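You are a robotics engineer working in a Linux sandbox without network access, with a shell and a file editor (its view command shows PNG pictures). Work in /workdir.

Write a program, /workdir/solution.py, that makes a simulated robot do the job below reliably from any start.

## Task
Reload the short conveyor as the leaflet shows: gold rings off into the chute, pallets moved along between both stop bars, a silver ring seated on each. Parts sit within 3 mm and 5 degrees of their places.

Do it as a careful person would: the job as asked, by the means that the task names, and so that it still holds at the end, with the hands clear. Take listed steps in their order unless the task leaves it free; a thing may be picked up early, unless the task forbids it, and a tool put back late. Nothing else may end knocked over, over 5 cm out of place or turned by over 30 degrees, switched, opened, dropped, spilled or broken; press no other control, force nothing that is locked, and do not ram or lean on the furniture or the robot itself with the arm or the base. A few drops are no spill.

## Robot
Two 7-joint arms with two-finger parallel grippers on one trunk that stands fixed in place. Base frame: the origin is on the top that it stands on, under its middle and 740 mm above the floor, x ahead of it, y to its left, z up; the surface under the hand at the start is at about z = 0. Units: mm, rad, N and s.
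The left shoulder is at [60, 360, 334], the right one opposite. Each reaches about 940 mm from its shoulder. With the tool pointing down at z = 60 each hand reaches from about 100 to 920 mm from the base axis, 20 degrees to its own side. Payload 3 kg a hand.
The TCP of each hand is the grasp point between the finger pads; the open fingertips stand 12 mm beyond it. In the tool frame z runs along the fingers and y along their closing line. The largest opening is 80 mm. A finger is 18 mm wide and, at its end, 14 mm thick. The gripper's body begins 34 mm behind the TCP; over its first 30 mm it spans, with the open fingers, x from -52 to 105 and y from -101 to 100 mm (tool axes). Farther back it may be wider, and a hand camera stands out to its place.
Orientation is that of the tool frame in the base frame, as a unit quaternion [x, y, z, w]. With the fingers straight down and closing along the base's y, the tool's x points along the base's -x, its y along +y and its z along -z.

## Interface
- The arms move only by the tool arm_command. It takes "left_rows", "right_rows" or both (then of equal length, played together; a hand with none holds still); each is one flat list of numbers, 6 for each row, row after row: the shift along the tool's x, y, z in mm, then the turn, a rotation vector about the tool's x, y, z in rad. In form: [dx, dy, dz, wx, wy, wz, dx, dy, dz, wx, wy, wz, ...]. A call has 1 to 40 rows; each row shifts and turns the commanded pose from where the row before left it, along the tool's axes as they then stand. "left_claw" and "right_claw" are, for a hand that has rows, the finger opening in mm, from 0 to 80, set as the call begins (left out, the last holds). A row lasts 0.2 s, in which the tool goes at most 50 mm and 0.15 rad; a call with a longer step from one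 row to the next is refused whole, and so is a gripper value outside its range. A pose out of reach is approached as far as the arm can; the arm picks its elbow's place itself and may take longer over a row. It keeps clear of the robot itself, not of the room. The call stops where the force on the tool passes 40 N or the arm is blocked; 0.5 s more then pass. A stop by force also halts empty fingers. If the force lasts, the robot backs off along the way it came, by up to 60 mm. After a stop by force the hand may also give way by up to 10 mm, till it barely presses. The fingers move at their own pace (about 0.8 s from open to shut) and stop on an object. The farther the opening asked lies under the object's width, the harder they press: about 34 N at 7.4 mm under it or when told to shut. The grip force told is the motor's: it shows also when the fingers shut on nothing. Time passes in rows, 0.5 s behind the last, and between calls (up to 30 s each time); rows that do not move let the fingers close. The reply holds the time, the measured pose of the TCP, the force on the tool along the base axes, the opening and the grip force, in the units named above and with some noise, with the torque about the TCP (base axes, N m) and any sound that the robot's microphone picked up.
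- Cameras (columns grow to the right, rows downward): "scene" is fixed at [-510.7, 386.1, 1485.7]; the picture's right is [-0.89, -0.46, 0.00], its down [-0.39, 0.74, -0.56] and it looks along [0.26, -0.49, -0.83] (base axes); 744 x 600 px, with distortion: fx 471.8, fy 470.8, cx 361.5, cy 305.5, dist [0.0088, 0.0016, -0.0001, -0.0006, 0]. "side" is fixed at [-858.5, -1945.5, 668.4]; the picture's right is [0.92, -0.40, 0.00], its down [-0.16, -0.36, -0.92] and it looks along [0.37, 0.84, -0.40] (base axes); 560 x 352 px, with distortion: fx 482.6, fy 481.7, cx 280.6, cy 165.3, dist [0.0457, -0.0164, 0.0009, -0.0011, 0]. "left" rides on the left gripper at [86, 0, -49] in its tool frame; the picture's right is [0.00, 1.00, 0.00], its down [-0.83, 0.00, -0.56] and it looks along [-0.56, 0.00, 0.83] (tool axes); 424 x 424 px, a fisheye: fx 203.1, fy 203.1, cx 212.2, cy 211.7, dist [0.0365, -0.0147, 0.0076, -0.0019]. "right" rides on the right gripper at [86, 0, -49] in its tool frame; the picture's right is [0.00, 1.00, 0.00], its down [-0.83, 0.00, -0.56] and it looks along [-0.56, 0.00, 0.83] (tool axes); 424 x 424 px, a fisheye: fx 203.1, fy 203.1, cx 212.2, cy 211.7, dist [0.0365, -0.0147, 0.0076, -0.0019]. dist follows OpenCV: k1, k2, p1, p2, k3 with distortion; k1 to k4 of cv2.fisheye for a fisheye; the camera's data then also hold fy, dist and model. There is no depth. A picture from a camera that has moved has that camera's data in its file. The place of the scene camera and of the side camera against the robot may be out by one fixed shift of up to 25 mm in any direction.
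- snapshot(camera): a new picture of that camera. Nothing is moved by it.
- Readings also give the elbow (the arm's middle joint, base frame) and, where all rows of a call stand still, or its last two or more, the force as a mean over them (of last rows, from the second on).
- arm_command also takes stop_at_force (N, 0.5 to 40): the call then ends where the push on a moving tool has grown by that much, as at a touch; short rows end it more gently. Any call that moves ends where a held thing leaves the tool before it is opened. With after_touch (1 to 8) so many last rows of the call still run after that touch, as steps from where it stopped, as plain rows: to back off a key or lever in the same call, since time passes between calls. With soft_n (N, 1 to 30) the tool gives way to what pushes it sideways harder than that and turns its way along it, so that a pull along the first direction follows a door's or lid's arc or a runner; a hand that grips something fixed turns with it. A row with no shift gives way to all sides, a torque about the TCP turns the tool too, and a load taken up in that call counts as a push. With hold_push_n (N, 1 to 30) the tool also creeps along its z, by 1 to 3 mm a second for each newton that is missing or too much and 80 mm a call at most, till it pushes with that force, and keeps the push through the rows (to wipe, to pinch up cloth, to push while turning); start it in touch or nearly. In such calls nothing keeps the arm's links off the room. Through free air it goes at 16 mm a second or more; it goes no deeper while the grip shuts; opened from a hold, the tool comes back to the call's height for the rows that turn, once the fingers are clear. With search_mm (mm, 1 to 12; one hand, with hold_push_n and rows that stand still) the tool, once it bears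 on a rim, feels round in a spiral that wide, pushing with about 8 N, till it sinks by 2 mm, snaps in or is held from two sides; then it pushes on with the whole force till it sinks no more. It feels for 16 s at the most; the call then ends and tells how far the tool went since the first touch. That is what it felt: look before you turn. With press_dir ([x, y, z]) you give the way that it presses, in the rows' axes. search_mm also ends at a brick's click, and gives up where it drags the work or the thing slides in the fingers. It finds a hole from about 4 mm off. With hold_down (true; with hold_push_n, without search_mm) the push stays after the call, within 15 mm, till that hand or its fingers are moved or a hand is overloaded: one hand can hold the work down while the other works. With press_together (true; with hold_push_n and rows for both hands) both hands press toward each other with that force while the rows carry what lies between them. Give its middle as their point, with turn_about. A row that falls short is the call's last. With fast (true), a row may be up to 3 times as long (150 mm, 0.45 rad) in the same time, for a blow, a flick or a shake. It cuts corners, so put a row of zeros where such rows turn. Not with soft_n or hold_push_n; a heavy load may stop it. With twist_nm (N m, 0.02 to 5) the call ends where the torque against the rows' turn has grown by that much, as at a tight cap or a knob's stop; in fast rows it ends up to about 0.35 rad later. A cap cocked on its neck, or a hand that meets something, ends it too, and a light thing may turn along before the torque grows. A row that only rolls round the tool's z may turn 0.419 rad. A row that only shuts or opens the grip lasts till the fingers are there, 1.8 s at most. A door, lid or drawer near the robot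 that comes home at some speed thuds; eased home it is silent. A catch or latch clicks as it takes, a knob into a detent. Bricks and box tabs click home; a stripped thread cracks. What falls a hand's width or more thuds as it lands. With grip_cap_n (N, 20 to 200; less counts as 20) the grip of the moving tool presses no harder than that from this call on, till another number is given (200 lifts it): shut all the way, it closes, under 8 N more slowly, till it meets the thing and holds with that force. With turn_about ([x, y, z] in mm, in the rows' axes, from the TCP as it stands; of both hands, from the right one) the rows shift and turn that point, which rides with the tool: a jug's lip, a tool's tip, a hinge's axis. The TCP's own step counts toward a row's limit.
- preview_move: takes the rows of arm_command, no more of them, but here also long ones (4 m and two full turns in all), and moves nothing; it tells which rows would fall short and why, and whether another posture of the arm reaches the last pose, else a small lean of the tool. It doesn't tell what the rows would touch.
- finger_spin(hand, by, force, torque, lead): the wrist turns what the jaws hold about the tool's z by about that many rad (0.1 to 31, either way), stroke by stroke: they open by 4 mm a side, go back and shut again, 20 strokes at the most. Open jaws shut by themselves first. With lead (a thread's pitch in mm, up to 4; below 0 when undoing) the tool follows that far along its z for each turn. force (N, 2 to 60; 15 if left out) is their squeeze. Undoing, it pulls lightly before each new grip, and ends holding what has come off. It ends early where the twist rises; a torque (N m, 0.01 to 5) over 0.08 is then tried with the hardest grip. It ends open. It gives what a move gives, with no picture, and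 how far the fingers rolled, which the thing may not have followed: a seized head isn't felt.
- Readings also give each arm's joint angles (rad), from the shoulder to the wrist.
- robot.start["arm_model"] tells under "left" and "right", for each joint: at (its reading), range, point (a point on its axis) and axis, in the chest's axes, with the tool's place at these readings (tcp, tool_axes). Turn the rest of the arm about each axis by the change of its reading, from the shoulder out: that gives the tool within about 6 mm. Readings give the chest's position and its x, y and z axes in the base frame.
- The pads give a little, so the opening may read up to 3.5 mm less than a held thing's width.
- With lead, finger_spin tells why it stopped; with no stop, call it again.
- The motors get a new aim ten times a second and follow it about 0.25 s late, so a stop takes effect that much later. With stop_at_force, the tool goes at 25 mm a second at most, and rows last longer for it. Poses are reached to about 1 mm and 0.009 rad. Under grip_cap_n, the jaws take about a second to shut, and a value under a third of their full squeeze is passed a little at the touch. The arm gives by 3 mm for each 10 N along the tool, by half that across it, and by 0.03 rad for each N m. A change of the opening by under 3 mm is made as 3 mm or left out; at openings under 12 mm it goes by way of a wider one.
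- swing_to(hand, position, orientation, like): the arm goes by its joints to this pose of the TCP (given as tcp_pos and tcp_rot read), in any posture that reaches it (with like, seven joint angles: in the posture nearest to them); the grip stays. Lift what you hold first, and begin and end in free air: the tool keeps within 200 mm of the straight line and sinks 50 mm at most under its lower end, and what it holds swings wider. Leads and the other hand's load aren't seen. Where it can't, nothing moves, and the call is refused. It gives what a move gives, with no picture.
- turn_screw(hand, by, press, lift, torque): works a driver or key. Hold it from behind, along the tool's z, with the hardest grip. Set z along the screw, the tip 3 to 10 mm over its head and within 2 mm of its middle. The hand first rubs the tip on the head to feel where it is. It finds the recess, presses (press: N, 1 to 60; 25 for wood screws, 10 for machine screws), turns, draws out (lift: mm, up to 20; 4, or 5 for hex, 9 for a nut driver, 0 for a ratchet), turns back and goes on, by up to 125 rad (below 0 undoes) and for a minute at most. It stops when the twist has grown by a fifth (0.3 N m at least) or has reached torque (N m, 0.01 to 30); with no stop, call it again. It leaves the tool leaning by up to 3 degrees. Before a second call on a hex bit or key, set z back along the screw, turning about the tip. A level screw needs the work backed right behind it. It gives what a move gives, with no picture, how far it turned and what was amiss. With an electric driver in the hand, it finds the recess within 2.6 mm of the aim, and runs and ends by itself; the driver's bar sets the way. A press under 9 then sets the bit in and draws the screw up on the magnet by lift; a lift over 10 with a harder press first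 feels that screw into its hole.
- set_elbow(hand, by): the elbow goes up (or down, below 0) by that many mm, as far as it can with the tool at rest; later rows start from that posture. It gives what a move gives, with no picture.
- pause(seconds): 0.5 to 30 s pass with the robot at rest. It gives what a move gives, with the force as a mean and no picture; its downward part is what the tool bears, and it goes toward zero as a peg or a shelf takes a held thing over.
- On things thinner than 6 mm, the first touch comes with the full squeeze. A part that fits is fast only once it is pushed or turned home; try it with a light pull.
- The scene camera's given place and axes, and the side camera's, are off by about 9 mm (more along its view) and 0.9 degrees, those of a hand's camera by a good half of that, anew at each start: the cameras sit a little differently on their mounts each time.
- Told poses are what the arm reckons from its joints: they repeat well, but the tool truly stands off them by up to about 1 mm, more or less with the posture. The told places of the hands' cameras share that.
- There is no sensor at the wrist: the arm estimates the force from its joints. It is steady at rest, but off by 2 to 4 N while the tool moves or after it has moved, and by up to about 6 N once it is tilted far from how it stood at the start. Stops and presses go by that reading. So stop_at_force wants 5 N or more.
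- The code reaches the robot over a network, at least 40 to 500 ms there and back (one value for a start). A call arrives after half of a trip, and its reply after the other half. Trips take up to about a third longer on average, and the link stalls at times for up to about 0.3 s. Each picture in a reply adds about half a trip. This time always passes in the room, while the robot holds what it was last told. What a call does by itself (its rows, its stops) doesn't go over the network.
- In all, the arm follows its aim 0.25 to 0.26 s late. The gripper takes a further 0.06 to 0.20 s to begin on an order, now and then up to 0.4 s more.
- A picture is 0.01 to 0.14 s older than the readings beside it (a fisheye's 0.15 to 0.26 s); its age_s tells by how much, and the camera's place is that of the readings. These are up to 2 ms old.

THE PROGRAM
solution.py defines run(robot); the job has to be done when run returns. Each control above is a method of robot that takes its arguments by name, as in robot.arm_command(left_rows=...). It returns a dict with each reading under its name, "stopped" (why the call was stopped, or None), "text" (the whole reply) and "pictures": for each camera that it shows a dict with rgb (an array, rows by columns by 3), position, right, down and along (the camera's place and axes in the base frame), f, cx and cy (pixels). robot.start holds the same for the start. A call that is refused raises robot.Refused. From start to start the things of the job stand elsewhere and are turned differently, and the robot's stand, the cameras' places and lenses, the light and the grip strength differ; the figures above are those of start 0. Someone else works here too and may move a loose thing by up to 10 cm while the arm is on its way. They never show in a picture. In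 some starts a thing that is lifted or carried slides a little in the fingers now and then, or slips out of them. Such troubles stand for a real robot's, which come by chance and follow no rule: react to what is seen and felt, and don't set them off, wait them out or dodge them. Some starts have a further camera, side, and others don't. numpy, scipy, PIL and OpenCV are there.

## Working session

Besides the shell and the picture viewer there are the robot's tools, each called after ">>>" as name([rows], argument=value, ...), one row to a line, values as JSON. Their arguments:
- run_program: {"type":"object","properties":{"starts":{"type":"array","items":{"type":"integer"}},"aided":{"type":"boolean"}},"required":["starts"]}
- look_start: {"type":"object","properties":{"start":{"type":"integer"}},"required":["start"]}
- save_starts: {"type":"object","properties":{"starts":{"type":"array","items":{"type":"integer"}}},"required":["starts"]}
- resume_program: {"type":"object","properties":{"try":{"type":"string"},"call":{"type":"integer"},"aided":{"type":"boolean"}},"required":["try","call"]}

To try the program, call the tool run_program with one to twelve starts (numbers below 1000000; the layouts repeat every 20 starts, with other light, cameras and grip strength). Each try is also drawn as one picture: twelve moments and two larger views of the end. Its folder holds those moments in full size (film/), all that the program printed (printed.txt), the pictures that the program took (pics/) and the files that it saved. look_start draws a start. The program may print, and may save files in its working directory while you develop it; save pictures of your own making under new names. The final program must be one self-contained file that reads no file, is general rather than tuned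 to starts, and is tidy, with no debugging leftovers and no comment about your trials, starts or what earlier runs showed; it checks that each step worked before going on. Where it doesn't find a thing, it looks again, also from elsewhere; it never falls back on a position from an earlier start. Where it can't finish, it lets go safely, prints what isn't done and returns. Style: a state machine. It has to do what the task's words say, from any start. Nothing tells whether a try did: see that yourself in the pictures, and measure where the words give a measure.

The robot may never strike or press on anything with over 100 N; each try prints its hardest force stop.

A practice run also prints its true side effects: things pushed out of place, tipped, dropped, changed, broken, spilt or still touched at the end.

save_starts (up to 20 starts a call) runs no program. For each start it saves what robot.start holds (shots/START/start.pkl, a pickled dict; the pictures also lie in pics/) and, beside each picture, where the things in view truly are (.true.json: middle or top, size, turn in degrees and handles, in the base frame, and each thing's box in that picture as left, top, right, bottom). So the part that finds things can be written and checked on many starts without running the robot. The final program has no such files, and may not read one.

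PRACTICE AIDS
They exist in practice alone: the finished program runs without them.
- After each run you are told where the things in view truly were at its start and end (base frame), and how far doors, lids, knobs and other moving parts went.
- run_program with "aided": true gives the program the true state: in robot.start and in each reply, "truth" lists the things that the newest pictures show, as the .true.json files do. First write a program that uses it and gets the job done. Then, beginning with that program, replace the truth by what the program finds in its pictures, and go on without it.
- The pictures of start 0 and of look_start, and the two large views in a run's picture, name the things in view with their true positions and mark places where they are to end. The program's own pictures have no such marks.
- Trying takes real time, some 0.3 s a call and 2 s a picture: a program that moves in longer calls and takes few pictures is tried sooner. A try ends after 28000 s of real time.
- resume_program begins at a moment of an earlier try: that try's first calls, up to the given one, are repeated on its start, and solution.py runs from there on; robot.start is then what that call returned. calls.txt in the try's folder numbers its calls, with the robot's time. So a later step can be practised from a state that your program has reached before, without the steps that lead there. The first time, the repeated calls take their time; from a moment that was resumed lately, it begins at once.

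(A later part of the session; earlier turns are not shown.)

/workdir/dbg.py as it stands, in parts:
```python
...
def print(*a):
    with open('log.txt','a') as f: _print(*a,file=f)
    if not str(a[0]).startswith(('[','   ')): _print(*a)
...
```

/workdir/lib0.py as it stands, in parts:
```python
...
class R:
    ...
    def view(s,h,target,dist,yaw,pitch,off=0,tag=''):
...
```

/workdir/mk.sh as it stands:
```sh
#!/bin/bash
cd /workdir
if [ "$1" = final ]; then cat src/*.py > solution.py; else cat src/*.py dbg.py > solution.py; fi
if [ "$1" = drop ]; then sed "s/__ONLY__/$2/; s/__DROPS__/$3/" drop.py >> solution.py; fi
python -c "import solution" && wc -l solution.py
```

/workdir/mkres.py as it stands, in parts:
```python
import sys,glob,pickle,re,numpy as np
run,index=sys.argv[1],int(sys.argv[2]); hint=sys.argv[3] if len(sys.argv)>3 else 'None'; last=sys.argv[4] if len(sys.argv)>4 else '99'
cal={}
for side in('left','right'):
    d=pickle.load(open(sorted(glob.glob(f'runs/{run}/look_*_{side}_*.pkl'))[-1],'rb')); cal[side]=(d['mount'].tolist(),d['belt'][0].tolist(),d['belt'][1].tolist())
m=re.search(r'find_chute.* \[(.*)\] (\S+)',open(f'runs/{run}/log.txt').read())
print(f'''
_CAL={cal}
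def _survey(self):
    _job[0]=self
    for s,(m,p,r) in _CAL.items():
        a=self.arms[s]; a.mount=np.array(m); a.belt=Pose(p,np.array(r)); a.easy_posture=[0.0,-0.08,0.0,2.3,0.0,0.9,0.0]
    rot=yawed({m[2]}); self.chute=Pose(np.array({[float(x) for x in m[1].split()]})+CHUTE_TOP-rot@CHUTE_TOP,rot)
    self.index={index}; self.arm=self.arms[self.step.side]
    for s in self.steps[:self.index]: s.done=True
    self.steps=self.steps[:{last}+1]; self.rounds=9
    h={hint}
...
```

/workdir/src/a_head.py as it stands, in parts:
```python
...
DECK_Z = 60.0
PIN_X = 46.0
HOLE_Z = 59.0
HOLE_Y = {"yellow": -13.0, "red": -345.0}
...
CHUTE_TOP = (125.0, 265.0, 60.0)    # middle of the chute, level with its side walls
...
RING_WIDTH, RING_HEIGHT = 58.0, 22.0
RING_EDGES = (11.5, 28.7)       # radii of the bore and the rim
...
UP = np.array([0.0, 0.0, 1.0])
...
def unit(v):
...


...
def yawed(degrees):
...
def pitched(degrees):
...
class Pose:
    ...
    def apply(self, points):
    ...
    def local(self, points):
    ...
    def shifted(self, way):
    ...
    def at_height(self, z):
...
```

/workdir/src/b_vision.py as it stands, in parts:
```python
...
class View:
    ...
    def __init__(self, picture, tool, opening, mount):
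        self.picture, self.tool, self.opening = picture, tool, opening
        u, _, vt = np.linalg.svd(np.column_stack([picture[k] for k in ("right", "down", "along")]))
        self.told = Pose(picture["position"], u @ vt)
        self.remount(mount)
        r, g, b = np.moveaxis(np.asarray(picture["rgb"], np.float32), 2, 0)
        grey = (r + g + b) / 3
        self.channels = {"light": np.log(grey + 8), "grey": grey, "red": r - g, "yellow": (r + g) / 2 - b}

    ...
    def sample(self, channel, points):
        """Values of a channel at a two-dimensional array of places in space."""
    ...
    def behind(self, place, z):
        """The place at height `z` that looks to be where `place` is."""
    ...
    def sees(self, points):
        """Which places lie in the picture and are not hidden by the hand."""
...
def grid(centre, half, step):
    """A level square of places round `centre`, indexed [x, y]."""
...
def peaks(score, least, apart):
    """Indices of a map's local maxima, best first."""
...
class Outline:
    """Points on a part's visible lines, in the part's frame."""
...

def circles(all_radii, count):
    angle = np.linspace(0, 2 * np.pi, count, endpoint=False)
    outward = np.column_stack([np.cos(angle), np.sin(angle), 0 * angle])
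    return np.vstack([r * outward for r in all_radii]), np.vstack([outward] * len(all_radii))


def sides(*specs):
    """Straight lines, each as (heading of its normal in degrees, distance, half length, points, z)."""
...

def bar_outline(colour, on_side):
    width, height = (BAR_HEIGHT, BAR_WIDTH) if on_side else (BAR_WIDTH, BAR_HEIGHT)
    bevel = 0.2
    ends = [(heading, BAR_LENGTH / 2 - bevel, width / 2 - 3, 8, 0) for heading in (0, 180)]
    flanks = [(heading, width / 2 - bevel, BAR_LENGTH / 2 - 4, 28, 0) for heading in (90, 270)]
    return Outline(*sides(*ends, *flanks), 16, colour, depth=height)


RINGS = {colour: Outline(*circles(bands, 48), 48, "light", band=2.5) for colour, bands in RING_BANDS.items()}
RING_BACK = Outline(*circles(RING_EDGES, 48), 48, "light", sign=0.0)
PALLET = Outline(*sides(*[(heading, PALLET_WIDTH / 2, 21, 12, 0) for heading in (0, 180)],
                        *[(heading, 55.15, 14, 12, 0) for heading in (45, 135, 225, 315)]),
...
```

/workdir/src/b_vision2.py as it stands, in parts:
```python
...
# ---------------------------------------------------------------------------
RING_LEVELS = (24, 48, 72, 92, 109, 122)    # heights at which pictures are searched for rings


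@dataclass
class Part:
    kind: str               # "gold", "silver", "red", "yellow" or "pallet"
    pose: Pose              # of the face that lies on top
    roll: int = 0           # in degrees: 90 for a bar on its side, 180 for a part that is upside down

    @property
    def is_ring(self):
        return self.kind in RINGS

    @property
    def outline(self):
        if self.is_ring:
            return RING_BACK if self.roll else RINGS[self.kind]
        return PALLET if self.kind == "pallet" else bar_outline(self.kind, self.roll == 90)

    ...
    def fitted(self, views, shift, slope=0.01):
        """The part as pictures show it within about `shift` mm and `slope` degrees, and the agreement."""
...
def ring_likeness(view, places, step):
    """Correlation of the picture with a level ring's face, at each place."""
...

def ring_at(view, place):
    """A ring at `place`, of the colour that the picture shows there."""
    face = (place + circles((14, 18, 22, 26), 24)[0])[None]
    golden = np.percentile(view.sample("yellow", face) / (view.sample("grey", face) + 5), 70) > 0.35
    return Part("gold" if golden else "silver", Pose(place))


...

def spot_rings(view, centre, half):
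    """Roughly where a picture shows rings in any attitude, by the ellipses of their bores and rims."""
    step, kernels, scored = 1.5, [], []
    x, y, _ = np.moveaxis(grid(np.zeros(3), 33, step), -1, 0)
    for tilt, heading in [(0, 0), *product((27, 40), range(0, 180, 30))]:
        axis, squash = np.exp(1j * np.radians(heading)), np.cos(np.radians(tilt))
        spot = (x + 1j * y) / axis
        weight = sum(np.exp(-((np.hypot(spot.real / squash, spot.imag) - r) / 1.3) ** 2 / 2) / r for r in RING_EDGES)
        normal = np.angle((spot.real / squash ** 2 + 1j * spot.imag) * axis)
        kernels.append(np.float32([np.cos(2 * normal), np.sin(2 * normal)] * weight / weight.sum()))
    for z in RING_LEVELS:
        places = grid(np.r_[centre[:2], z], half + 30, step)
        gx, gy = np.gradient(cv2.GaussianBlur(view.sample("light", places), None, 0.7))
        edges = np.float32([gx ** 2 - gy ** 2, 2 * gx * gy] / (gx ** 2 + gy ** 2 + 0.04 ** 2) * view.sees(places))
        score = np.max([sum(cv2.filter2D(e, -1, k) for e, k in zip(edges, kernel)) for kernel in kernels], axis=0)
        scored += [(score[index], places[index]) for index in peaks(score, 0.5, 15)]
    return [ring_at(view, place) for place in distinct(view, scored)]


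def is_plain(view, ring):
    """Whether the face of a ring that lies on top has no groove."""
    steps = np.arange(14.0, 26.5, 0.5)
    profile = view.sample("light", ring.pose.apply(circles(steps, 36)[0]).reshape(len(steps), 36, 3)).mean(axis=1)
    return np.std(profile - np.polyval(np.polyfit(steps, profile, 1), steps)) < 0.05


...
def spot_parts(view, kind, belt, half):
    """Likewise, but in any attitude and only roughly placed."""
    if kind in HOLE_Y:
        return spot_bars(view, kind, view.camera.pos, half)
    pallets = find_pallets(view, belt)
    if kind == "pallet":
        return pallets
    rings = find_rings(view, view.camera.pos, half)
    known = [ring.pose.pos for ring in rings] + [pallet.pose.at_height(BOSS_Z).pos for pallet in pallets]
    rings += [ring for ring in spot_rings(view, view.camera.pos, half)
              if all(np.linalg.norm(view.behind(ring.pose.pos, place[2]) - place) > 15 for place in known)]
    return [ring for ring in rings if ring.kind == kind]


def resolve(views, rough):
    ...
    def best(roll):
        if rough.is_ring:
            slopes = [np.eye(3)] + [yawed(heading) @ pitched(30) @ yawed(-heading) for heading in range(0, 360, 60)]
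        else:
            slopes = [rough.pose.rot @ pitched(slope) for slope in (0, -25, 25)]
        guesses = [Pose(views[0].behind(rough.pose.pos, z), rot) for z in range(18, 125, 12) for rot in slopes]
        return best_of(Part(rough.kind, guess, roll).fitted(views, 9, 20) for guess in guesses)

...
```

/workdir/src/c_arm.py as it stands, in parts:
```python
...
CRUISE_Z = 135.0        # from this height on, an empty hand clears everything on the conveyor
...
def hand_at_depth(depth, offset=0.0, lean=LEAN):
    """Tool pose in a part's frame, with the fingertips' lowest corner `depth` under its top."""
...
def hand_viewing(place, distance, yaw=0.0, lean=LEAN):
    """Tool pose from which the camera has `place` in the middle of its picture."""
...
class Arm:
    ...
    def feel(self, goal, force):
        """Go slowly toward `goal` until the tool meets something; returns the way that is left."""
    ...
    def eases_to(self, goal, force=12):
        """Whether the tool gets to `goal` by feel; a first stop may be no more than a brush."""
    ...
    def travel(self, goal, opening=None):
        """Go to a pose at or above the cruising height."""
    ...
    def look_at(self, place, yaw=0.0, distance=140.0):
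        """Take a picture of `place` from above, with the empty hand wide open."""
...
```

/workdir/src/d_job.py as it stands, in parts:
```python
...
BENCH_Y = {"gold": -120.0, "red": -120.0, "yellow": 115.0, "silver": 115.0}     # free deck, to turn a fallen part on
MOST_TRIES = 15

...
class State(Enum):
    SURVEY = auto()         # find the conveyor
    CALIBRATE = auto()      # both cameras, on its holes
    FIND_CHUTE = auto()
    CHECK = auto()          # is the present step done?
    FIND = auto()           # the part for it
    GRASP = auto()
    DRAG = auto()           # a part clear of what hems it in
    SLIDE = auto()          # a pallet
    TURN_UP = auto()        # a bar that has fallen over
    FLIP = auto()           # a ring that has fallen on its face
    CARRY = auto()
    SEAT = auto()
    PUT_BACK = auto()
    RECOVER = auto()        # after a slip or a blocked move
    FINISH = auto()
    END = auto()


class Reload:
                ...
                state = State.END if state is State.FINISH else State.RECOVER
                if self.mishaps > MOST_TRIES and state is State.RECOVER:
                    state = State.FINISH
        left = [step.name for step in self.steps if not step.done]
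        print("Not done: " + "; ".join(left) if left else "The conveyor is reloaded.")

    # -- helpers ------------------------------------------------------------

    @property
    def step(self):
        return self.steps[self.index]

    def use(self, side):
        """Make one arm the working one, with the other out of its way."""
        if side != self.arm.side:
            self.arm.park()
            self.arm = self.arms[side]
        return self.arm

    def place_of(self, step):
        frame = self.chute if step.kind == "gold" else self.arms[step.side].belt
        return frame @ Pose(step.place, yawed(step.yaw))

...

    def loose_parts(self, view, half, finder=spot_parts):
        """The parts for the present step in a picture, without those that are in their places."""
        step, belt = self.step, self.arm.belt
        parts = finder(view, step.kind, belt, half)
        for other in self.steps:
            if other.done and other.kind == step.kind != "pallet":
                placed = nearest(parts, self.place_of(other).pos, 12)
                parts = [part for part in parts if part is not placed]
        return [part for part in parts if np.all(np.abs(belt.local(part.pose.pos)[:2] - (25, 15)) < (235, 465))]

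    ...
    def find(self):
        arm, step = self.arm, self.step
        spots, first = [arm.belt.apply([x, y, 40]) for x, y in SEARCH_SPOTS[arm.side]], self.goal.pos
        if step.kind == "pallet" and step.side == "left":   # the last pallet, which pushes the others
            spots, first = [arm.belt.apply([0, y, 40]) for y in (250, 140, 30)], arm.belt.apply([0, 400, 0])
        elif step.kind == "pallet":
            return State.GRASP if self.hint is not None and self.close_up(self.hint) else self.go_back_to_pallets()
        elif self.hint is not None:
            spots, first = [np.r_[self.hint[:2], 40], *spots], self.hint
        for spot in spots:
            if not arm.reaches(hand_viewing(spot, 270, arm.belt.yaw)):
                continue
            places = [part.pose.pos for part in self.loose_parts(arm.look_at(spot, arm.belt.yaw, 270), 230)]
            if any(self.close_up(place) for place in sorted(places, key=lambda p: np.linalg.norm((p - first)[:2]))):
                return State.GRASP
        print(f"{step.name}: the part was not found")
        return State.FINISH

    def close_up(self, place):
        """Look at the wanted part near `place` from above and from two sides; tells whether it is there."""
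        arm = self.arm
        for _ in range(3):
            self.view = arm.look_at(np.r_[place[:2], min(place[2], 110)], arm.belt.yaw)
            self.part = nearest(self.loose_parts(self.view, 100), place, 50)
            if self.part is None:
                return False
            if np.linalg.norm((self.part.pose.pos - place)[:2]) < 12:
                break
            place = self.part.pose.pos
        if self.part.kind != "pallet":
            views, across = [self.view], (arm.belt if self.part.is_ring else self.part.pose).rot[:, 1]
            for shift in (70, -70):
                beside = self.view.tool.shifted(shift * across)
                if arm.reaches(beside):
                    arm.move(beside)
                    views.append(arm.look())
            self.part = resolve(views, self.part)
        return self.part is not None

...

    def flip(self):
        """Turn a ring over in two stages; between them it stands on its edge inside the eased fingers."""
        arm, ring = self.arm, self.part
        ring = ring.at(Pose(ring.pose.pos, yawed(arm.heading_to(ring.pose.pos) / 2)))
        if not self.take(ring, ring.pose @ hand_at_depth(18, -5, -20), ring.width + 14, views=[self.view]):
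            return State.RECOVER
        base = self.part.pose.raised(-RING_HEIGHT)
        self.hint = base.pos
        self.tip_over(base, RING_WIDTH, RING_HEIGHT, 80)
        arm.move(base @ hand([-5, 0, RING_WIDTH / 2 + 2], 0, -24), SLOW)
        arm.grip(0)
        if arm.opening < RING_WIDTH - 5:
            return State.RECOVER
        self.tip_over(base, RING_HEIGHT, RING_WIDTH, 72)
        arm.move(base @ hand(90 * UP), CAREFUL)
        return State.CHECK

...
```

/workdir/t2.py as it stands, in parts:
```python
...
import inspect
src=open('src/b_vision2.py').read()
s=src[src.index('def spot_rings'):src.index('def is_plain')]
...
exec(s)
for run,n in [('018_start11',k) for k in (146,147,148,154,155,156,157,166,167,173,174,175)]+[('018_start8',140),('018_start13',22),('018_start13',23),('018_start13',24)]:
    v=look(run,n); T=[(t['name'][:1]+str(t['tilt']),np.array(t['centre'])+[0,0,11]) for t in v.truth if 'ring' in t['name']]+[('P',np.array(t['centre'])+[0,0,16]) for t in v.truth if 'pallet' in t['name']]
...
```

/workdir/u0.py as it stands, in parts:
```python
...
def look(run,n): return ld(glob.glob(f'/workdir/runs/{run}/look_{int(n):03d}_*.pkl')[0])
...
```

View /workdir/v/a.png

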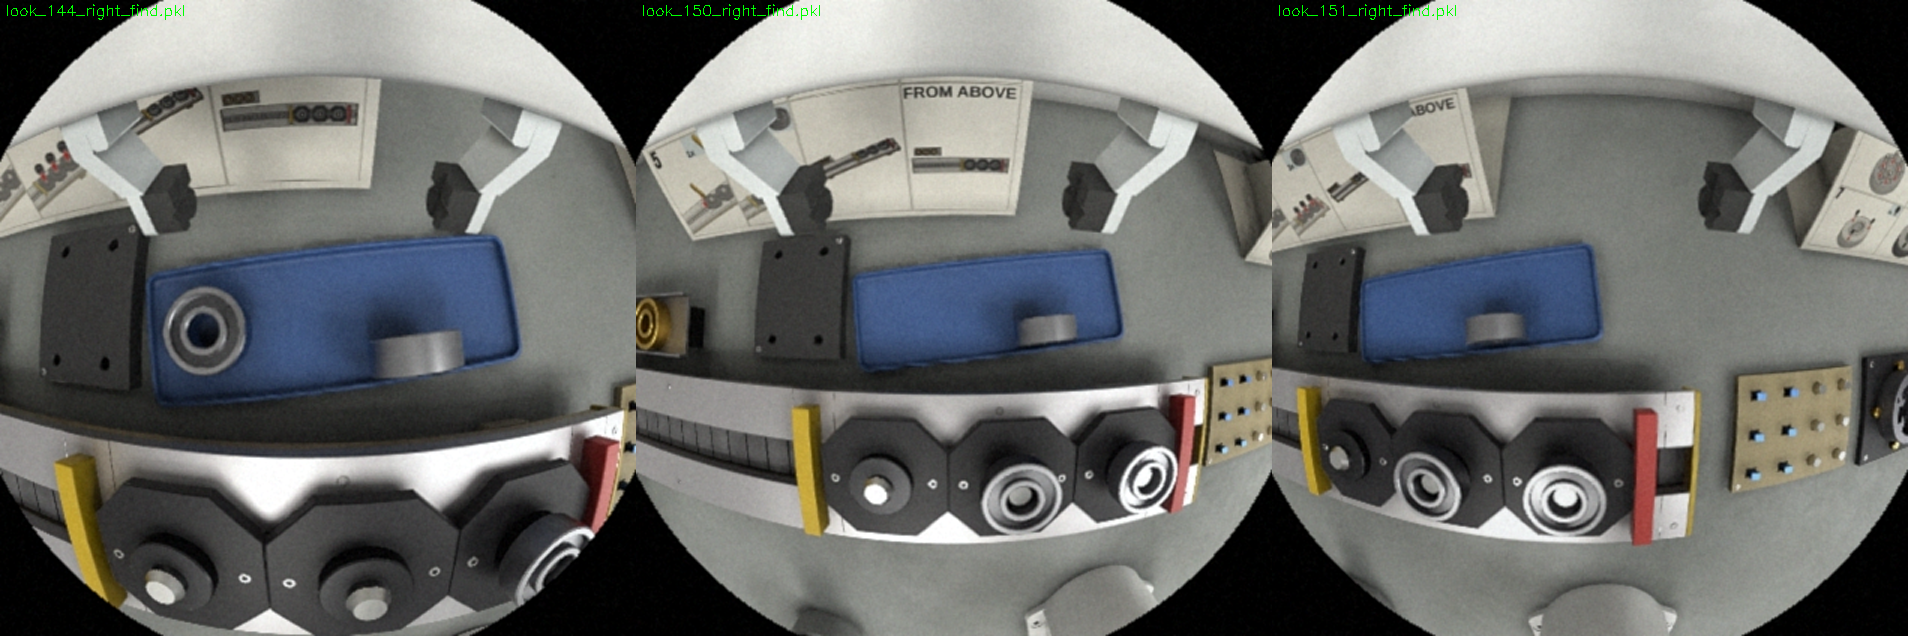

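```bash
cd /workdir && cp -r src src_v2 && python - <<'E'
s=open('src/b_vision.py').read()
s=s.replace('''def bar_outline(''','''def standing_ring_outline():
    """Seen from above; the frame has its origin on top of the rim and its y along the ring's axis."""
    radius = RING_WIDTH / 2
    ends = [(heading, radius, RING_HEIGHT / 2 - 3, 10, 0) for heading in (0, 180)]
    points, outward = sides(*ends, *[(heading, RING_HEIGHT / 2, radius - 6, 20, 0) for heading in (90, 270)])
    points[:, 2] = np.sqrt(np.maximum(radius ** 2 - points[:, 0] ** 2, 0)) - radius
    return Outline(points, outward, 20, "light", sign=0.0)


def bar_outline(''')
s=s.replace('''PALLET = Outline''','''RING_ON_EDGE = standing_ring_outline()
PALLET = Outline''')
open('src/b_vision.py','w').write(s)

s=open('src/b_vision2.py').read()
s=s.replace("90 for a bar on its side, 180","90 for a part on its side, 180")
s=s.replace("return RING_BACK if self.roll else RINGS[self.kind]","return {0: RINGS[self.kind], 90: RING_ON_EDGE, 180: RING_BACK}[self.roll]")
s=s.replace('''        if self.is_ring:
            slack, reaches = (shift, shift, 3 * shift, slope, slope, 0.01), (4, 3, 2, 1.5, 1.5)''','''        if self.is_ring and self.roll != 90:
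            slack, reaches = (shift, shift, 3 * shift, slope, slope, 0.01), (4, 3, 2, 1.5, 1.5)''')
old=s[s.index("def spot_rings"):s.index("def is_plain")]
new='''def edge_kernel(weight, normal):
    """A pattern of edges for `edge_matches`, from their weights and the headings of their normals."""
    return np.float32([np.cos(2 * normal), np.sin(2 * normal)] * weight / weight.sum())


def edge_matches(view, half, levels, kernels):
    """Places at these heights where a picture's edges run like one of the patterns: (score, place, pattern)."""
    matches = []
    for z in levels:
        places = grid(view.camera.at_height(z).pos, half + 30, EDGE_STEP)
        gx, gy = np.gradient(cv2.GaussianBlur(view.sample("light", places), None, 0.7))
        edges = np.float32([gx ** 2 - gy ** 2, 2 * gx * gy] / (gx ** 2 + gy ** 2 + 0.04 ** 2) * view.sees(places))
        scores = np.array([sum(cv2.filter2D(e, -1, k) for e, k in zip(edges, kernel)) for kernel in kernels])
        score, pattern = scores.max(axis=0), scores.argmax(axis=0)
        matches += [(score[index], places[index], pattern[index]) for index in peaks(score, 0.5, 15)]
    return distinct(view, matches)


def spot_rings(view, half):
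    """Roughly where a picture shows level or leaning rings, by the ellipses of their bores and rims."""
    x, y, _ = np.moveaxis(grid(np.zeros(3), 33, EDGE_STEP), -1, 0)
    kernels = []
    for tilt, heading in [(0, 0), *product((27, 40), range(0, 180, 30))]:
        axis, squash = np.exp(1j * np.radians(heading)), np.cos(np.radians(tilt))
        spot = (x + 1j * y) / axis
        weight = sum(np.exp(-((np.hypot(spot.real / squash, spot.imag) - r) / 1.3) ** 2 / 2) / r for r in RING_EDGES)
        kernels.append(edge_kernel(weight, np.angle((spot.real / squash ** 2 + 1j * spot.imag) * axis)))
    return [ring_at(view, place) for _, place, _ in edge_matches(view, half, RING_LEVELS, kernels)]


def spot_standing_rings(view, half):
    """Roughly where a picture shows rings that stand on their edges, as oblongs."""
    kernels, headings = [], range(0, 180, 15)
    for heading in headings:
        x, y, _ = np.moveaxis(np.abs(grid(np.zeros(3), 33, EDGE_STEP) @ yawed(heading)), -1, 0)
        ends = 2 * np.exp(-((x - RING_WIDTH / 2) / 1.5) ** 2 / 2) * (y < 8)
        flanks = np.exp(-((y - 12) / 1.5) ** 2 / 2) * (x < 25)
        kernels.append(edge_kernel(ends + flanks, np.radians(heading + 90 * (x < 25))))
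    return [Part(ring_colour(view, place, (3, 6, 9)), Pose(place + RING_WIDTH / 2 * UP, yawed(headings[pattern])), 90)
            for _, place, pattern in edge_matches(view, half, STANDING_LEVELS, kernels)]


'''
s=s.replace(old,new)
old=s[s.index("def ring_at"):s.index("def edge_kernel")]
new='''def ring_colour(view, place, face_radii):
    face = (place + circles(face_radii, 24)[0])[None]
    golden = np.percentile(view.sample("yellow", face) / (view.sample("grey", face) + 5), 70) > 0.35
    return "gold" if golden else "silver"


def ring_at(view, place):
    """A level ring at `place`, of the colour that the picture shows there."""
    return Part(ring_colour(view, place, (14, 18, 22, 26)), Pose(place))


def distinct(view, matches):
    """Of matches that begin with a score and a place, the best along each line of sight."""
    kept = []
    for match in sorted(matches, key=lambda match: -match[0]):
        sight = unit(match[1] - view.camera.pos)
        if all(np.linalg.norm(np.cross(other[1] - view.camera.pos, sight)) > 20 for other in kept):
            kept.append(match)
    return kept


def find_rings(view, centre, half):
    """The level rings, face up, that a picture shows within `half` of `centre`."""
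    step, matches = 1.5, []
    for z in RING_LEVELS:
        places = grid(np.r_[centre[:2], z], half + 30, step)
        score = ring_likeness(view, places, step)
        matches += [(score[index], places[index]) for index in peaks(score, 0.4, 15)]
    fits = [ring_at(view, place).fitted([view], 5) for _, place in distinct(view, matches)]
    return [ring for ring, agreement in fits if agreement > 0.6]


'''
s=s.replace(old,new)
s=s.replace("spot_rings(view, view.camera.pos, half)","spot_rings(view, half)")
s=s.replace('''are searched for rings
''','''are searched for rings
STANDING_LEVELS = (31, 84)      # likewise for the middles of rings that stand on their edges
EDGE_STEP = 1.5
''')
open('src/b_vision2.py','w').write(s)
E
cat > t7.py <<'E'
from u0 import *
_em=edge_matches; S=[None]
def edge_matches(*a):
    S[0]=_em(*a); return S[0]
for run,ns in (('023_start8',(140,141,142,144,150,151,152,153,154,155,156)),('018_start13',(22,23,24,31)),('023_start34',(17,100,120))):
  for n in ns:
    v=look(run,n); T=[np.array(t['centre']) for t in v.truth if 'ring' in t['name'] and t['tilt']>60 and t['tilt']<120]
    P=spot_standing_rings(v,230); o=[]
    for p,m in zip(P,S[0]):
        d=min([np.linalg.norm(v.behind(m[1],t[2])-t) for t in T]+[99]); q=v.belt.local(m[1])
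        if abs(q[0])<30 and d>15: continue
        o.append(f'{"TRUE" if d<15 else ""}{p.kind[0]}{m[0]:.2f}({q[0]:.0f},{q[1]:.0f},{q[2]:.0f},{p.pose.yaw:.0f})')
    print(run[4:],n,len(o),' '.join(o[:7]))
E
python t7.py
```

```text
Traceback (most recent call last):
  File "/workdir/t7.py", line 9, in <module>
    for p,m in zip(P,S[0]):
               ~~~^^^^^^^^
TypeError: 'NoneType' object is not iterable
```

```bash
cd /workdir && sed -i 's/^for run,ns in/import u0; u0.edge_matches=edge_matches\nfor run,ns in/' t7.py && python t7.py
```

```text
start8 140 5 s0.62(-242,-236,31,15) s0.58(38,-441,31,0) s0.57(113,78,31,0) g0.54(-32,-350,84,0) s0.52(56,-417,31,0)
start8 141 5 s0.70(-49,-403,31,0) s0.64(236,-169,31,90) s0.56(-250,-238,31,15) s0.55(55,-404,31,0) s0.51(-40,-293,84,90)
start8 142 8 TRUEs0.62(121,-229,31,90) s0.57(-59,-70,31,0) s0.56(301,-123,31,90) s0.55(-63,-225,31,45) s0.55(-77,41,31,0) s0.54(113,90,84,0) s0.54(67,-72,84,90)
start8 144 8 s0.60(48,-325,31,90) TRUEs0.59(123,-223,31,90) s0.57(304,-162,31,90) s0.55(-74,-29,31,150) s0.55(67,-176,84,90) g0.54(33,-382,31,75) s0.54(302,-111,31,90)
start8 150 4 s0.65(121,129,84,0) TRUEs0.61(125,-221,31,90) s0.60(56,-315,31,90) s0.52(56,-387,84,0)
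start8 151 3 TRUEs0.61(125,-218,31,90) s0.57(-62,-388,31,0) s0.54(40,-387,31,0)
start8 152 8 g0.54(126,298,84,0) s0.54(-65,2,31,0) s0.53(33,-171,31,135) s0.53(123,155,84,0) TRUEs0.53(120,-223,31,90) s0.51(-48,-120,31,45) s0.51(39,3,31,0)
start8 153 5 s0.59(112,161,31,0) s0.58(236,-162,31,90) s0.53(236,-115,31,90) s0.53(-271,53,84,90) s0.50(53,21,31,0)
start8 154 5 s0.75(-49,-396,31,0) s0.62(236,-172,31,90) s0.60(55,-396,31,0) g0.59(51,39,31,0) s0.52(-38,-297,84,90)
start8 155 1 g0.51(-36,-338,31,0)
start8 156 4 s0.55(87,191,31,90) s0.53(87,131,31,90) s0.53(201,177,84,90) s0.52(39,-48,84,90)
start13 22 3 s0.57(-98,270,31,135) s0.57(-77,327,31,0) TRUEg0.53(145,339,84,90)
start13 23 6 g0.74(168,83,84,0) s0.60(120,83,31,0) g0.59(128,83,84,0) s0.56(352,218,84,90) s0.54(78,341,31,90) s0.50(191,83,31,0)
start13 24 5 s0.56(-200,268,31,165) s0.56(95,210,31,90) s0.54(95,231,31,90) s0.54(95,153,31,90) s0.51(95,291,31,90)
start13 31 3 s0.62(-202,269,31,165) s0.60(90,-28,84,0) s0.51(94,210,31,90)
start34 17 7 g0.56(134,-12,31,0) s0.55(116,85,31,0) s0.54(134,21,84,0) s0.54(133,-20,84,90) s0.53(227,207,31,90) s0.52(-250,-21,31,90) s0.50(47,226,31,90)
start34 100 6 s0.70(133,164,32,0) s0.62(130,135,85,0) g0.60(195,6,32,30) g0.60(145,-25,32,30) s0.55(313,-61,32,105) s0.54(160,-262,32,90)
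start34 120 7 s0.68(288,-140,32,90) s0.58(71,-327,85,90) s0.56(45,-320,32,90) s0.54(-31,-300,32,135) s0.53(74,-441,32,90) s0.52(71,-183,85,90) s0.50(114,-75,32,90)
```

```bash
cd /workdir && python - <<'E'
s=open('src/b_vision.py').read()
old=s[s.index("def standing_ring_outline"):s.index("def bar_outline(")]
s=s.replace(old,'')
s=s.replace('''def circles(''','''class StandingOutline(Outline):
    """Of a ring on its edge, with y along its axis; the oblong is wrapped round the half that faces the camera."""

    def placed(self, pose, view):
        x, _, z = pose.local(view.camera.pos)
        radius, facing = RING_WIDTH / 2, pitched(np.degrees(np.arctan2(x, z)))
        angle = self.points[:, 0] / radius * np.arccos(min(radius / np.hypot(x, z), 1))
        points = np.column_stack([radius * np.sin(angle), self.points[:, 1], radius * np.cos(angle)])
        return pose.apply(points @ facing.T), self.outward @ (pose.rot @ facing).T


def circles(''',1)
s=s.replace("RING_ON_EDGE = standing_ring_outline()\n",'''RING_ON_EDGE = StandingOutline(*sides(*[(heading, RING_WIDTH / 2, 8, 10, 0) for heading in (0, 180)],
                                      *[(heading, RING_HEIGHT / 2, 19, 20, 0) for heading in (90, 270)]),
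                               20, "light", sign=0.0)
''')
open('src/b_vision.py','w').write(s)
s=open('src/b_vision2.py').read()
s=s.replace("Pose(place + RING_WIDTH / 2 * UP, yawed(headings[pattern]))","Pose(place, yawed(headings[pattern]))")
open('src/b_vision2.py','w').write(s)
s=open('t7.py').read()
s=s.replace("        o.append(f'","        p,a=p.fitted([v],5)\n        if a<0.55 and d>15: continue\n        q=v.belt.local(p.pose.pos)\n        o.append(f'").replace("{m[0]:.2f}","{m[0]:.2f}/{a:.2f}")
open('t7.py','w').write(s)
E
python t7.py
```

```text
start8 140 0 
start8 141 0 
start8 142 1 TRUEs0.62/0.51(123,-229,38,93)
start8 144 1 TRUEs0.59/0.58(124,-223,22,94)
start8 150 1 TRUEs0.61/0.41(124,-222,33,96)
start8 151 1 TRUEs0.61/0.30(124,-221,33,93)
start8 152 1 TRUEs0.53/0.60(122,-223,28,92)
start8 153 0 
start8 154 0 
start8 155 0 
start8 156 0 
start13 22 1 TRUEg0.53/0.74(141,339,83,91)
start13 23 0 
start13 24 0 
start13 31 0 
start34 17 0 
start34 100 2 g0.60/0.57(194,8,26,33) g0.60/0.58(144,-25,24,33)
start34 120 0 
```

```bash
cd /workdir && python - <<'E'
s=open('src/b_vision2.py').read()
old=s[s.index("def spot_standing_rings"):s.index("def is_plain")]
new='''def spot_standing_rings(view, kind, belt, half):
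    """Roughly where a picture shows rings of one colour that stand on their edges, as oblongs."""
    kernels, headings = [], range(0, 180, 15)
    for heading in headings:
        x, y, _ = np.moveaxis(np.abs(grid(np.zeros(3), 33, EDGE_STEP) @ yawed(heading)), -1, 0)
        ends = 2 * np.exp(-((x - RING_WIDTH / 2) / 1.5) ** 2 / 2) * (y < 8)
        flanks = np.exp(-((y - 12) / 1.5) ** 2 / 2) * (x < 25)
        kernels.append(edge_kernel(ends + flanks, np.radians(heading + 90 * (x < 25))))
    fits = [Part(kind, Pose(place, yawed(headings[pattern])), 90).fitted([view], 5)
            for _, place, pattern in edge_matches(view, half, STANDING_LEVELS, kernels, 0.45)
            if ring_colour(view, place, (3, 6, 9)) == kind and abs(belt.local(place)[0]) > SLATS_X]
    return [ring for ring, agreement in fits if agreement > 0.4]


'''
s=s.replace(old,new)
s=s.replace("def edge_matches(view, half, levels, kernels):","def edge_matches(view, half, levels, kernels, least):").replace("peaks(score, 0.5, 15)]\n    return distinct","peaks(score, least, 15)]\n    return distinct").replace("RING_LEVELS, kernels)]","RING_LEVELS, kernels, 0.5)]")
s=s.replace('''    if rough.is_ring:
        part, agreement = best(180)''','''    if rough.stands:
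        part, agreement = rough.fitted(views, 5)
        return part if agreement > 0.5 else None
    if rough.is_ring:
        part, agreement = best(180)''')
s=s.replace('''    @property
    def outline(self):''','''    @property
    def stands(self):
        """Whether it is a ring on its edge; the frame is then in its middle."""
        return self.is_ring and self.roll == 90

    @property
    def outline(self):''')
s=s.replace("if self.is_ring and self.roll != 90:","if self.is_ring and not self.stands:")
open('src/b_vision2.py','w').write(s)

s=open('src/a_head.py').read()
s=s.replace("PIN_X = 46.0\n","SLATS_X = 28.0      # half width of the slats between the deck's rails\nPIN_X = 46.0\n")
open('src/a_head.py','w').write(s)

s=open('src/b_vision.py').read()
s=s.replace('''20, "light", sign=0.0)
PALLET''','''20, "warmth", sign=0.0)
PALLET''')
s=s.replace('''self.channels = {"light": np.log(grey + 8), "grey": grey, "red": r - g, "yellow": (r + g) / 2 - b}''','''self.channels = {"grey": grey, "light": np.log(grey + 8), "warmth": 2 * np.log(r + 8) - np.log(b + 8),
                         "red": r - g, "yellow": (r + g) / 2 - b}''')
open('src/b_vision.py','w').write(s)

s=open('src/d_job.py').read()
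s=s.replace('''        for spot in spots:
            if not arm.reaches(hand_viewing(spot, 270, arm.belt.yaw)):
                continue
            places = [part.pose.pos for part in self.loose_parts(arm.look_at(spot, arm.belt.yaw, 270), 230)]
            if any(self.close_up(place) for place in sorted(places, key=lambda p: np.linalg.norm((p - first)[:2]))):
                return State.GRASP
''','''        finders = [spot_parts, spot_standing_rings] if step.kind in RINGS else [spot_parts]
        if self.misses > 1:     # a standing ring may be what was in the way
            finders.reverse()
        for finder, spot in product(finders, spots):
            if not arm.reaches(hand_viewing(spot, 270, arm.belt.yaw)):
                continue
            parts = self.loose_parts(arm.look_at(spot, arm.belt.yaw, 270), 230, finder)
            for part in sorted(parts, key=lambda part: np.linalg.norm((part.pose.pos - first)[:2])):
                if self.close_up(part.pose.pos, finder):
                    return State.TOPPLE if self.part.stands else State.GRASP
''')
s=s.replace("def close_up(self, place):","def close_up(self, place, finder=spot_parts):").replace("self.loose_parts(self.view, 100), place, 50)","self.loose_parts(self.view, 100, finder), place, 50)")
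s=s.replace("def loose_parts(self, view, half, finder=spot_parts):","def loose_parts(self, view, half, finder):")
s=s.replace("views, across = [self.view], (arm.belt if self.part.is_ring else self.part.pose).rot[:, 1]","views, across = [self.view], self.part.pose.rot[:, 1]")
s=s.replace('''    FLIP = auto() ''','''    TOPPLE = auto()         # a ring that stands on its edge
    FLIP = auto() ''')
s=s.replace('''    def flip(self):''','''    def topple(self):
        """Push over a ring that stands on its edge, toward the middle of the row that it is in."""
        arm, ring = self.arm, self.part.pose
        row = min((0, CHUTE_TOP[0] if self.part.kind == "gold" else TRAY_X),
                  key=lambda x: abs(x - arm.belt.local(ring.pos)[0]))
        way = min((ring.rot[:, 1], -ring.rot[:, 1]), key=lambda way: abs(row - arm.belt.local(ring.pos + way)[0]))
        start = Pose(ring.pos - 34 * way + RING_WIDTH / 2 * UP, arm.belt.rot) @ hand_at_depth(9)
        arm.travel(start.at_height(CRUISE_Z + 20), opening=0)
        if arm.eases_to(start):
            arm.feel(start.shifted(45 * way), 8)
        self.disturbed, self.hint, self.misses = True, ring.pos + 35 * way, 0
        return State.CHECK

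    def flip(self):''')
s=s.replace("MOST_TRIES = 15","TRAY_X = 155.0          # about where the tray lies beside the conveyor\nMOST_TRIES = 15")
open('src/d_job.py','w').write(s)
E
cat > t7.py <<'E'
from u0 import *
for run,kind,ns in (('023_start8','silver',(140,141,142,144,150,151,152,153,154,155,156)),('018_start13','gold',(22,23,24,31)),('023_start34','gold',(17,100,120))):
  for n in ns:
    v=look(run,n); T=[np.array(t['centre']) for t in v.truth if 'ring' in t['name'] and t['tilt']>60 and t['tilt']<120]
    P=spot_standing_rings(v,kind,v.belt,230); o=[]
    for p in P:
        d=min([np.linalg.norm(v.behind(p.pose.pos,t[2])-t) for t in T]+[99]); q=v.belt.local(p.pose.pos)
        o.append(f'{"TRUE" if d<15 else ""}{p.fitted([v],2)[1]:.2f}({q[0]:.0f},{q[1]:.0f},{q[2]:.0f},{p.pose.yaw:.0f})')
    print(run[4:],n,len(o),' '.join(o[:7]))
E
python t7.py; grep -n "check 11" runs/023_start8/log.txt; grep -m3 -n "check 0\|recover 0" runs/018_start13/log.txt; awk '$2>905 && $2<935' runs/023_start8/calls.txt | grep -B1 -A1 snapshot | head -12;  awk '$2>108 && $2<119' runs/018_start13/calls.txt
```

```text
start8 140 0 
start8 141 0 
start8 142 4 0.45(29,30,83,86) TRUE0.42(124,-229,29,94) 0.42(304,-124,27,88) 0.47(64,-73,91,91)
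start8 144 3 TRUE0.80(124,-223,22,95) 0.44(303,-112,28,91) 0.45(129,-264,26,99)
start8 150 1 TRUE0.56(124,-221,25,95)
start8 151 3 TRUE0.59(126,-211,15,96) 0.46(33,-396,3,-2) 0.43(75,-448,89,92)
start8 152 3 0.48(-62,1,22,-2) 0.41(124,150,94,-1) TRUE0.55(123,-223,28,93)
start8 153 0 
start8 154 0 
start8 155 1 0.46(55,-380,34,1)
start8 156 1 0.62(113,171,90,-1)
start13 22 1 TRUE1.00(142,337,78,90)
start13 23 0 
start13 24 0 
start13 31 0 
start34 17 0 
start34 100 2 0.57(193,8,30,33) 0.57(144,-24,27,33)
start34 120 0 
138:[929] check 11 -> FIND L149 
4:[69] check 0 -> FIND L16 
9:[108] recover 0 -> CHECK L21 
10:[115] check 0 -> FIND L22 
785 915.4 s pause
786 915.6 s snapshot
787 917.2 s arm_command
--
789 919.5 s pause
790 919.7 s snapshot
791 921.1 s arm_command
--
796 929.4 s pause
797 929.5 s snapshot
798 931.0 s arm_command
799 932.1 s pause
100 109.1 s arm_command
101 111.2 s arm_command
102 111.4 s preview_move
103 114.9 s arm_command
104 118.3 s arm_command
```

```bash
cd /workdir && python - <<'E'
s=open('src/b_vision2.py').read()
s=s.replace("def edge_matches(view, half, levels, kernels, least):","def edge_matches(view, channel, half, levels, kernels):").replace("peaks(score, least, 15)]\n    return distinct","peaks(score, 0.5, 15)]\n    return distinct")
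s=s.replace("edge_matches(view, half, RING_LEVELS, kernels, 0.5)",'edge_matches(view, "light", half, RING_LEVELS, kernels)').replace("edge_matches(view, half, STANDING_LEVELS, kernels, 0.45)",'edge_matches(view, "warmth", half, STANDING_LEVELS, kernels)')
s=s.replace('np.gradient(cv2.GaussianBlur(view.sample("light", places), None, 0.7))','np.gradient(cv2.GaussianBlur(view.sample(channel, places), None, 0.7))')
open('src/b_vision2.py','w').write(s)
E
python t7.py; ./mk.sh && python mkres.py 023_start8 11 None 11 >> solution.py
```

```text
start8 140 1 0.44(-47,-339,38,87)
start8 141 0 
start8 142 5 TRUE0.47(124,-228,30,95) 0.45(29,30,83,86) 0.42(304,-124,27,88) 0.40(112,86,88,-2) 0.47(64,-73,91,91)
start8 144 3 TRUE0.80(124,-223,22,95) 0.44(303,-112,28,91) 0.43(-74,-28,35,136)
start8 150 1 TRUE0.56(124,-221,25,95)
start8 151 4 TRUE0.59(126,-210,14,96) 0.42(75,-523,82,93) 0.51(121,-283,76,96) 0.43(75,-449,87,92)
start8 152 2 TRUE0.55(123,-220,31,93) 0.41(124,150,93,-1)
start8 153 1 0.37(236,-61,33,89)
start8 154 1 0.64(-40,-478,29,91)
start8 155 3 0.46(-35,-471,72,91) 0.46(55,-380,34,1) 0.60(-50,-380,9,0)
start8 156 0 
start13 22 1 TRUE1.00(142,337,78,90)
start13 23 2 TRUE0.98(144,337,74,91) 0.42(130,112,80,-1)
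start13 24 0 
start13 31 0 
start34 17 0 
start34 100 2 0.57(193,8,30,33) 0.57(144,-24,27,33)
start34 120 0 
1534 solution.py
```

>>> resume_program(try="023_start8", call=797, aided=true)

```text
start 8: the program ran to its end; ended at 1155 s after 183 calls; force stops 0; side effects: none; picture: runs/024_start8/film.png
truly, at the start (base frame, mm): gold hub ring middle [308.0, 75.0, 98.0], turned 180.0 degrees; small pallet middle [308.0, 75.0, 71.0], turned -90.0 degrees; silver hub ring middle [446.0, -124.0, 15.0], turned -173.0 degrees; gold hub ring middle [308.0, 185.0, 98.0], turned 180.0 degrees; small pallet middle [308.0, 185.0, 71.0], turned -90.0 degrees; silver hub ring middle [457.0, -213.0, 15.0], turned -173.0 degrees; gold hub ring middle [308.0, 295.0, 98.0], turned 180.0 degrees; small pallet middle [308.0, 295.0, 71.0], turned -90.0 degrees; silver hub ring middle [467.0, -303.0, 15.0], turned -173.0 degrees; red stop bar middle [468.0, 18.0, 24.0], turned -90.0 degrees; yellow stop bar middle [468.0, -38.0, 24.0], turned -90.0 degrees; conveyor leaflet middle [650.0, -28.0, 133.0], turned -89.0 degrees; blank tray middle [457.0, -213.0, 6.0], turned -83.0 degrees
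truly, at the end (base frame, mm): gold hub ring middle [432.0, 177.0, 61.0], turned 91.0 degrees; small pallet middle [307.0, -325.0, 71.0], turned -90.0 degrees; silver hub ring middle [307.0, -221.0, 98.0], turned -174.0 degrees; gold hub ring middle [432.0, 236.0, 61.0], turned 92.0 degrees; small pallet middle [307.0, -221.0, 71.0], turned -90.0 degrees; silver hub ring middle [309.0, -117.0, 98.0], turned -37.0 degrees; gold hub ring middle [433.0, 296.0, 61.0], turned 84.0 degrees; small pallet middle [308.0, -117.0, 71.0], turned -90.0 degrees; silver hub ring middle [307.0, -325.0, 98.0], turned -174.0 degrees; red stop bar middle [308.0, -385.0, 66.0], turned -90.0 degrees; yellow stop bar middle [308.0, -52.0, 66.0], turned -90.0 degrees; accordion spring middle [362.0, -519.0, 15.0], turned -90.0 degrees; accordion spring middle [318.0, -519.0, 15.0], turned -90.0 degrees; accordion spring middle [362.0, -563.0, 15.0], turned -90.0 degrees; accordion spring middle [274.0, -519.0, 15.0], turned -90.0 degrees; accordion spring middle [318.0, -563.0, 15.0], turned -90.0 degrees
The conveyor is reloaded.
```

```bash
cd /workdir && cat runs/024_start8/log.txt | sed 's/  */ /g' | cut -c1-150
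```

```text
[933] check 11 -> FIND L1 
[937] find 11 -> TOPPLE L12 silver [ 123.5 -217.3 32. ] tilt 0 yaw 96 roll 90 ERR [ -0.2 -0.2 -12.2] tt 90
 feel 12 left [ 1.6 0.5 -0.4] F [1.1, -0.2, 1.1] 
[984] topple 11 -> CHECK L12 
[994] check 11 -> FIND L13 
[999] find 11 -> GRASP L17 silver [ 160.8 -211.9 23.6] tilt 0 yaw -0 roll 180 ERR [ 0.1 -0.8 -2.6] tt 180
[1014] grasp 11 -> CARRY L18 silver [ 160.8 -211.8 22.7] tilt 0 yaw -0 roll 180 ERR [ 0.1 -0.7 -3.5] tt 180 tcp-top [ 0.3 -0.5 1.5] w 57.5
[1027] carry 11 -> SEAT L18 
 held moved [0. 0. 1.1] tilt 0.1 over goal [-0.1 -0.2 35.5] ERR [ 0.4 -0.1 -0.7] tt 179 w 56.7
 feel 8 left [-0.3 -0.2 1.5] F [1.1, 0.6, 3.3] 
[1035] seat 11 -> CHECK L19 
[1047] check 11 -> FIND L20 
[1050] find 11 -> GRASP L24 silver [ 43.5 114.6 79.8] tilt 0 yaw -1 roll 180 ERR [-0. -0.3 -2.5] tt 180
[1064] grasp 11 -> FLIP L24 silver [ 43.5 114.6 79.8] tilt 0 yaw -1 roll 180 ERR [-0. -0.3 -2.5] tt 180 tcp-top [ 37.4 -69.5 68.6] w 79.8
 feel 6 left [ 0.1 -0.4 3. ] F [1.6, -1.5, -1.6] stop
 feel 6 left [ 0.4 -0.4 4. ] F [1.5, -0.1, -3.6] stop
[1064] flip 11 -> CHECK L25 silver [ 43.2 114.4 79.7] tilt 0 yaw 28 roll 180 ERR [-0.2 -0.4 -2.5] tt 180
[1099] check 11 -> FIND L26 
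[1102] find 11 -> GRASP L30 silver [ 41.3 113. 80.8] tilt 0 yaw 0 roll 0 ERR [-0.2 -0.8 -1.5] tt 0
[1115] grasp 11 -> CARRY L31 silver [ 40.9 113. 79.9] tilt 0 yaw 0 roll 0 ERR [-0.5 -0.8 -2.4] tt 0 tcp-top [0.5 0.2 1.6] w 57.7
 held moved [0. 0. 2.1] tilt 0.0 over goal [80. 0.2 26.7] ERR [-0.7 0.2 -0.5] tt 0 w 57.7
[1130] carry 11 -> SEAT L32 
 held moved [ 0. 0. -0.2] tilt 0.1 over goal [-0.7 0.5 33.8] ERR [-1.3 0.5 -0.4] tt 0 w 57.7
 feel 8 left [-0.1 0.4 2. ] F [1.1, 0.3, -2.2] stop
[1138] seat 11 -> CHECK L33 
[1148] check 11 -> FINISH L34 miss [-0.4 -0.3 -0.3] tilt 0.0 ERR [-1. -0.4 -0.5] tt 0
[1150] finish 0 -> END L34 
The conveyor is reloaded.
```

```bash
cd /workdir && ./mk.sh && python mkres.py 018_start13 0 "(98,336,130)" 1 >> solution.py
```

```text
1534 solution.py
```

>>> resume_program(try="018_start13", call=104, aided=true)

```text
start 13: the program ran to its end; ended at 328 s after 171 calls; force stops 0; side effects: none; picture: runs/025_start13/film.png
truly, at the start (base frame, mm): gold hub ring middle [258.0, 125.0, 98.0], turned 180.0 degrees; small pallet middle [258.0, 125.0, 71.0], turned -90.0 degrees; silver hub ring middle [380.0, -148.0, 15.0], turned -172.0 degrees; gold hub ring middle [258.0, 235.0, 98.0], turned 180.0 degrees; small pallet middle [258.0, 235.0, 71.0], turned -90.0 degrees; silver hub ring middle [392.0, -237.0, 15.0], turned -172.0 degrees; gold hub ring middle [258.0, 345.0, 98.0], turned 180.0 degrees; small pallet middle [258.0, 345.0, 71.0], turned -90.0 degrees; silver hub ring middle [404.0, -326.0, 15.0], turned -172.0 degrees; red stop bar middle [418.0, 68.0, 24.0], turned -90.0 degrees; yellow stop bar middle [418.0, 12.0, 24.0], turned -90.0 degrees; conveyor leaflet middle [590.0, 15.0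, 133.0], turned -90.0 degrees; blank tray middle [392.0, -237.0, 6.0], turned -82.0 degrees; accordion spring middle [312.0, -469.0, 15.0], turned -90.0 degrees
truly, at the end (base frame, mm): gold hub ring middle [258.0, 125.0, 98.0], turned 180.0 degrees; small pallet middle [258.0, 125.0, 71.0], turned -90.0 degrees; silver hub ring middle [380.0, -148.0, 15.0], turned -172.0 degrees; gold hub ring middle [384.0, 288.0, 61.0], turned 90.0 degrees; small pallet middle [258.0, 236.0, 71.0], turned -90.0 degrees; silver hub ring middle [392.0, -237.0, 15.0], turned -172.0 degrees; gold hub ring middle [382.0, 347.0, 61.0], turned 24.0 degrees; small pallet middle [258.0, 345.0, 71.0], turned -90.0 degrees; silver hub ring middle [404.0, -326.0, 15.0], turned -172.0 degrees; red stop bar middle [418.0, 68.0, 24.0], turned -90.0 degrees; yellow stop bar middle [418.0, 12.0, 24.0], turned -90.0 degrees; accordion spring middle [312.0, -469.0, 15.0], turned -90.0 degrees; accordion spring middle [312.0, -513.0, 15.0], turned -90.0 degrees; accordion spring middle [268.0, -469.0, 15.0], turned -90.0 degrees; accordion spring middle [268.0, -513.0, 15.0], turned -90.0 degrees; clutch roller middle [312.0, -557.0, 15.0], turned -180.0 degrees
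The conveyor is reloaded.
```

```bash
cd /workdir && cat runs/025_start13/log.txt | grep -v "held moved" | sed 's/  */ /g' | cut -c1-130 | head -50
```

```text
[124] check 0 -> FIND L1 
[129] find 0 -> GRASP L5 gold [ 0.1 224.7 107.6] tilt 0 yaw -1 roll 0 ERR [-0.3 0.3 -1.3] tt 0
[144] grasp 0 -> CARRY L6 gold [ -0.3 224.5 107.7] tilt 0 yaw -1 roll 0 ERR [-0.7 0. -1.3] tt 0 tcp-top [ 0.2 -0.1 1.4] w 56.4
[157] carry 0 -> SEAT L6 
 feel 12 left [-0.4 0.2 22.2] F [-2.1, 1.5, -2.8] stop
 feel 12 left [-0.2 0.4 21.1] F [-1.9, 0.7, -2.9] stop
[162] seat 0 -> CARRY L6 
[164] carry 0 -> SEAT L6 
 feel 12 left [ 0.2 0.3 21. ] F [-1.5, 0.7, -1.9] stop
 feel 12 left [ 0.2 -0.4 21. ] F [-1.7, 1.4, -2.3] stop
[166] seat 0 -> PUT_BACK L6 
 feel 8 left [0.7 0.8 3. ] F [-0.7, -0.1, -3.6] stop
[169] put_back 0 -> CHECK L8 
[185] check 0 -> FIND L9 
[190] find 0 -> TOPPLE L15 gold [142.5 332.3 78.1] tilt 0 yaw 91 roll 90 ERR [ 0.2 0.9 -10.9] tt 90
[210] topple 0 -> CHECK L15 
[218] check 0 -> FIND L16 miss [ 5.7 -7.4 3.9] tilt 0.0 ERR [ 1.2 0.7 -1. ] tt 12
[224] find 0 -> GRASP L20 gold [118.2 331.9 77.1] tilt 11 yaw 2 roll 0 ERR [1.9 0.5 0.1] tt 12
[239] grasp 0 -> CARRY L21 gold [117.6 331.8 78. ] tilt 11 yaw 2 roll 0 ERR [1.3 0.4 1. ] tt 12 tcp-top [ 0.7 -0.4 2.4] w 57.8
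[252] carry 0 -> SEAT L21 
 feel 12 left [ 0. 1.1 -1.2] F [-2.5, -0.2, -2.4] 
[258] seat 0 -> CHECK L22 
[270] check 0 -> CHECK L23 miss [ 0.2 -1.2 0. ] tilt 0.0 ERR [-0.6 1.2 0.1] tt 0
[273] check 1 -> FIND L24 
[275] find 1 -> GRASP L28 gold [ 0.3 225.5 107.8] tilt 0 yaw -1 roll 0 ERR [-0. 0.1 -1.2] tt 0
[290] grasp 1 -> CARRY L29 gold [ -0. 225.5 108. ] tilt 0 yaw -1 roll 0 ERR [-0.4 0.1 -1. ] tt 0 tcp-top [-0. -0.2 0.4] w 56.4
[302] carry 1 -> SEAT L29 
[307] seat 1 -> CHECK L30 
[319] check 1 -> FINISH L31 miss [-0.7 1.1 -0.2] tilt 0.0 ERR [-0.3 0.4 -0.1] tt 0
[322] finish 0 -> END L31 
The conveyor is reloaded.
```

```bash
cd /workdir && ./mk.sh && rm -rf src_v2 && cp -r src src_v2
```

```text
1534 solution.py
```

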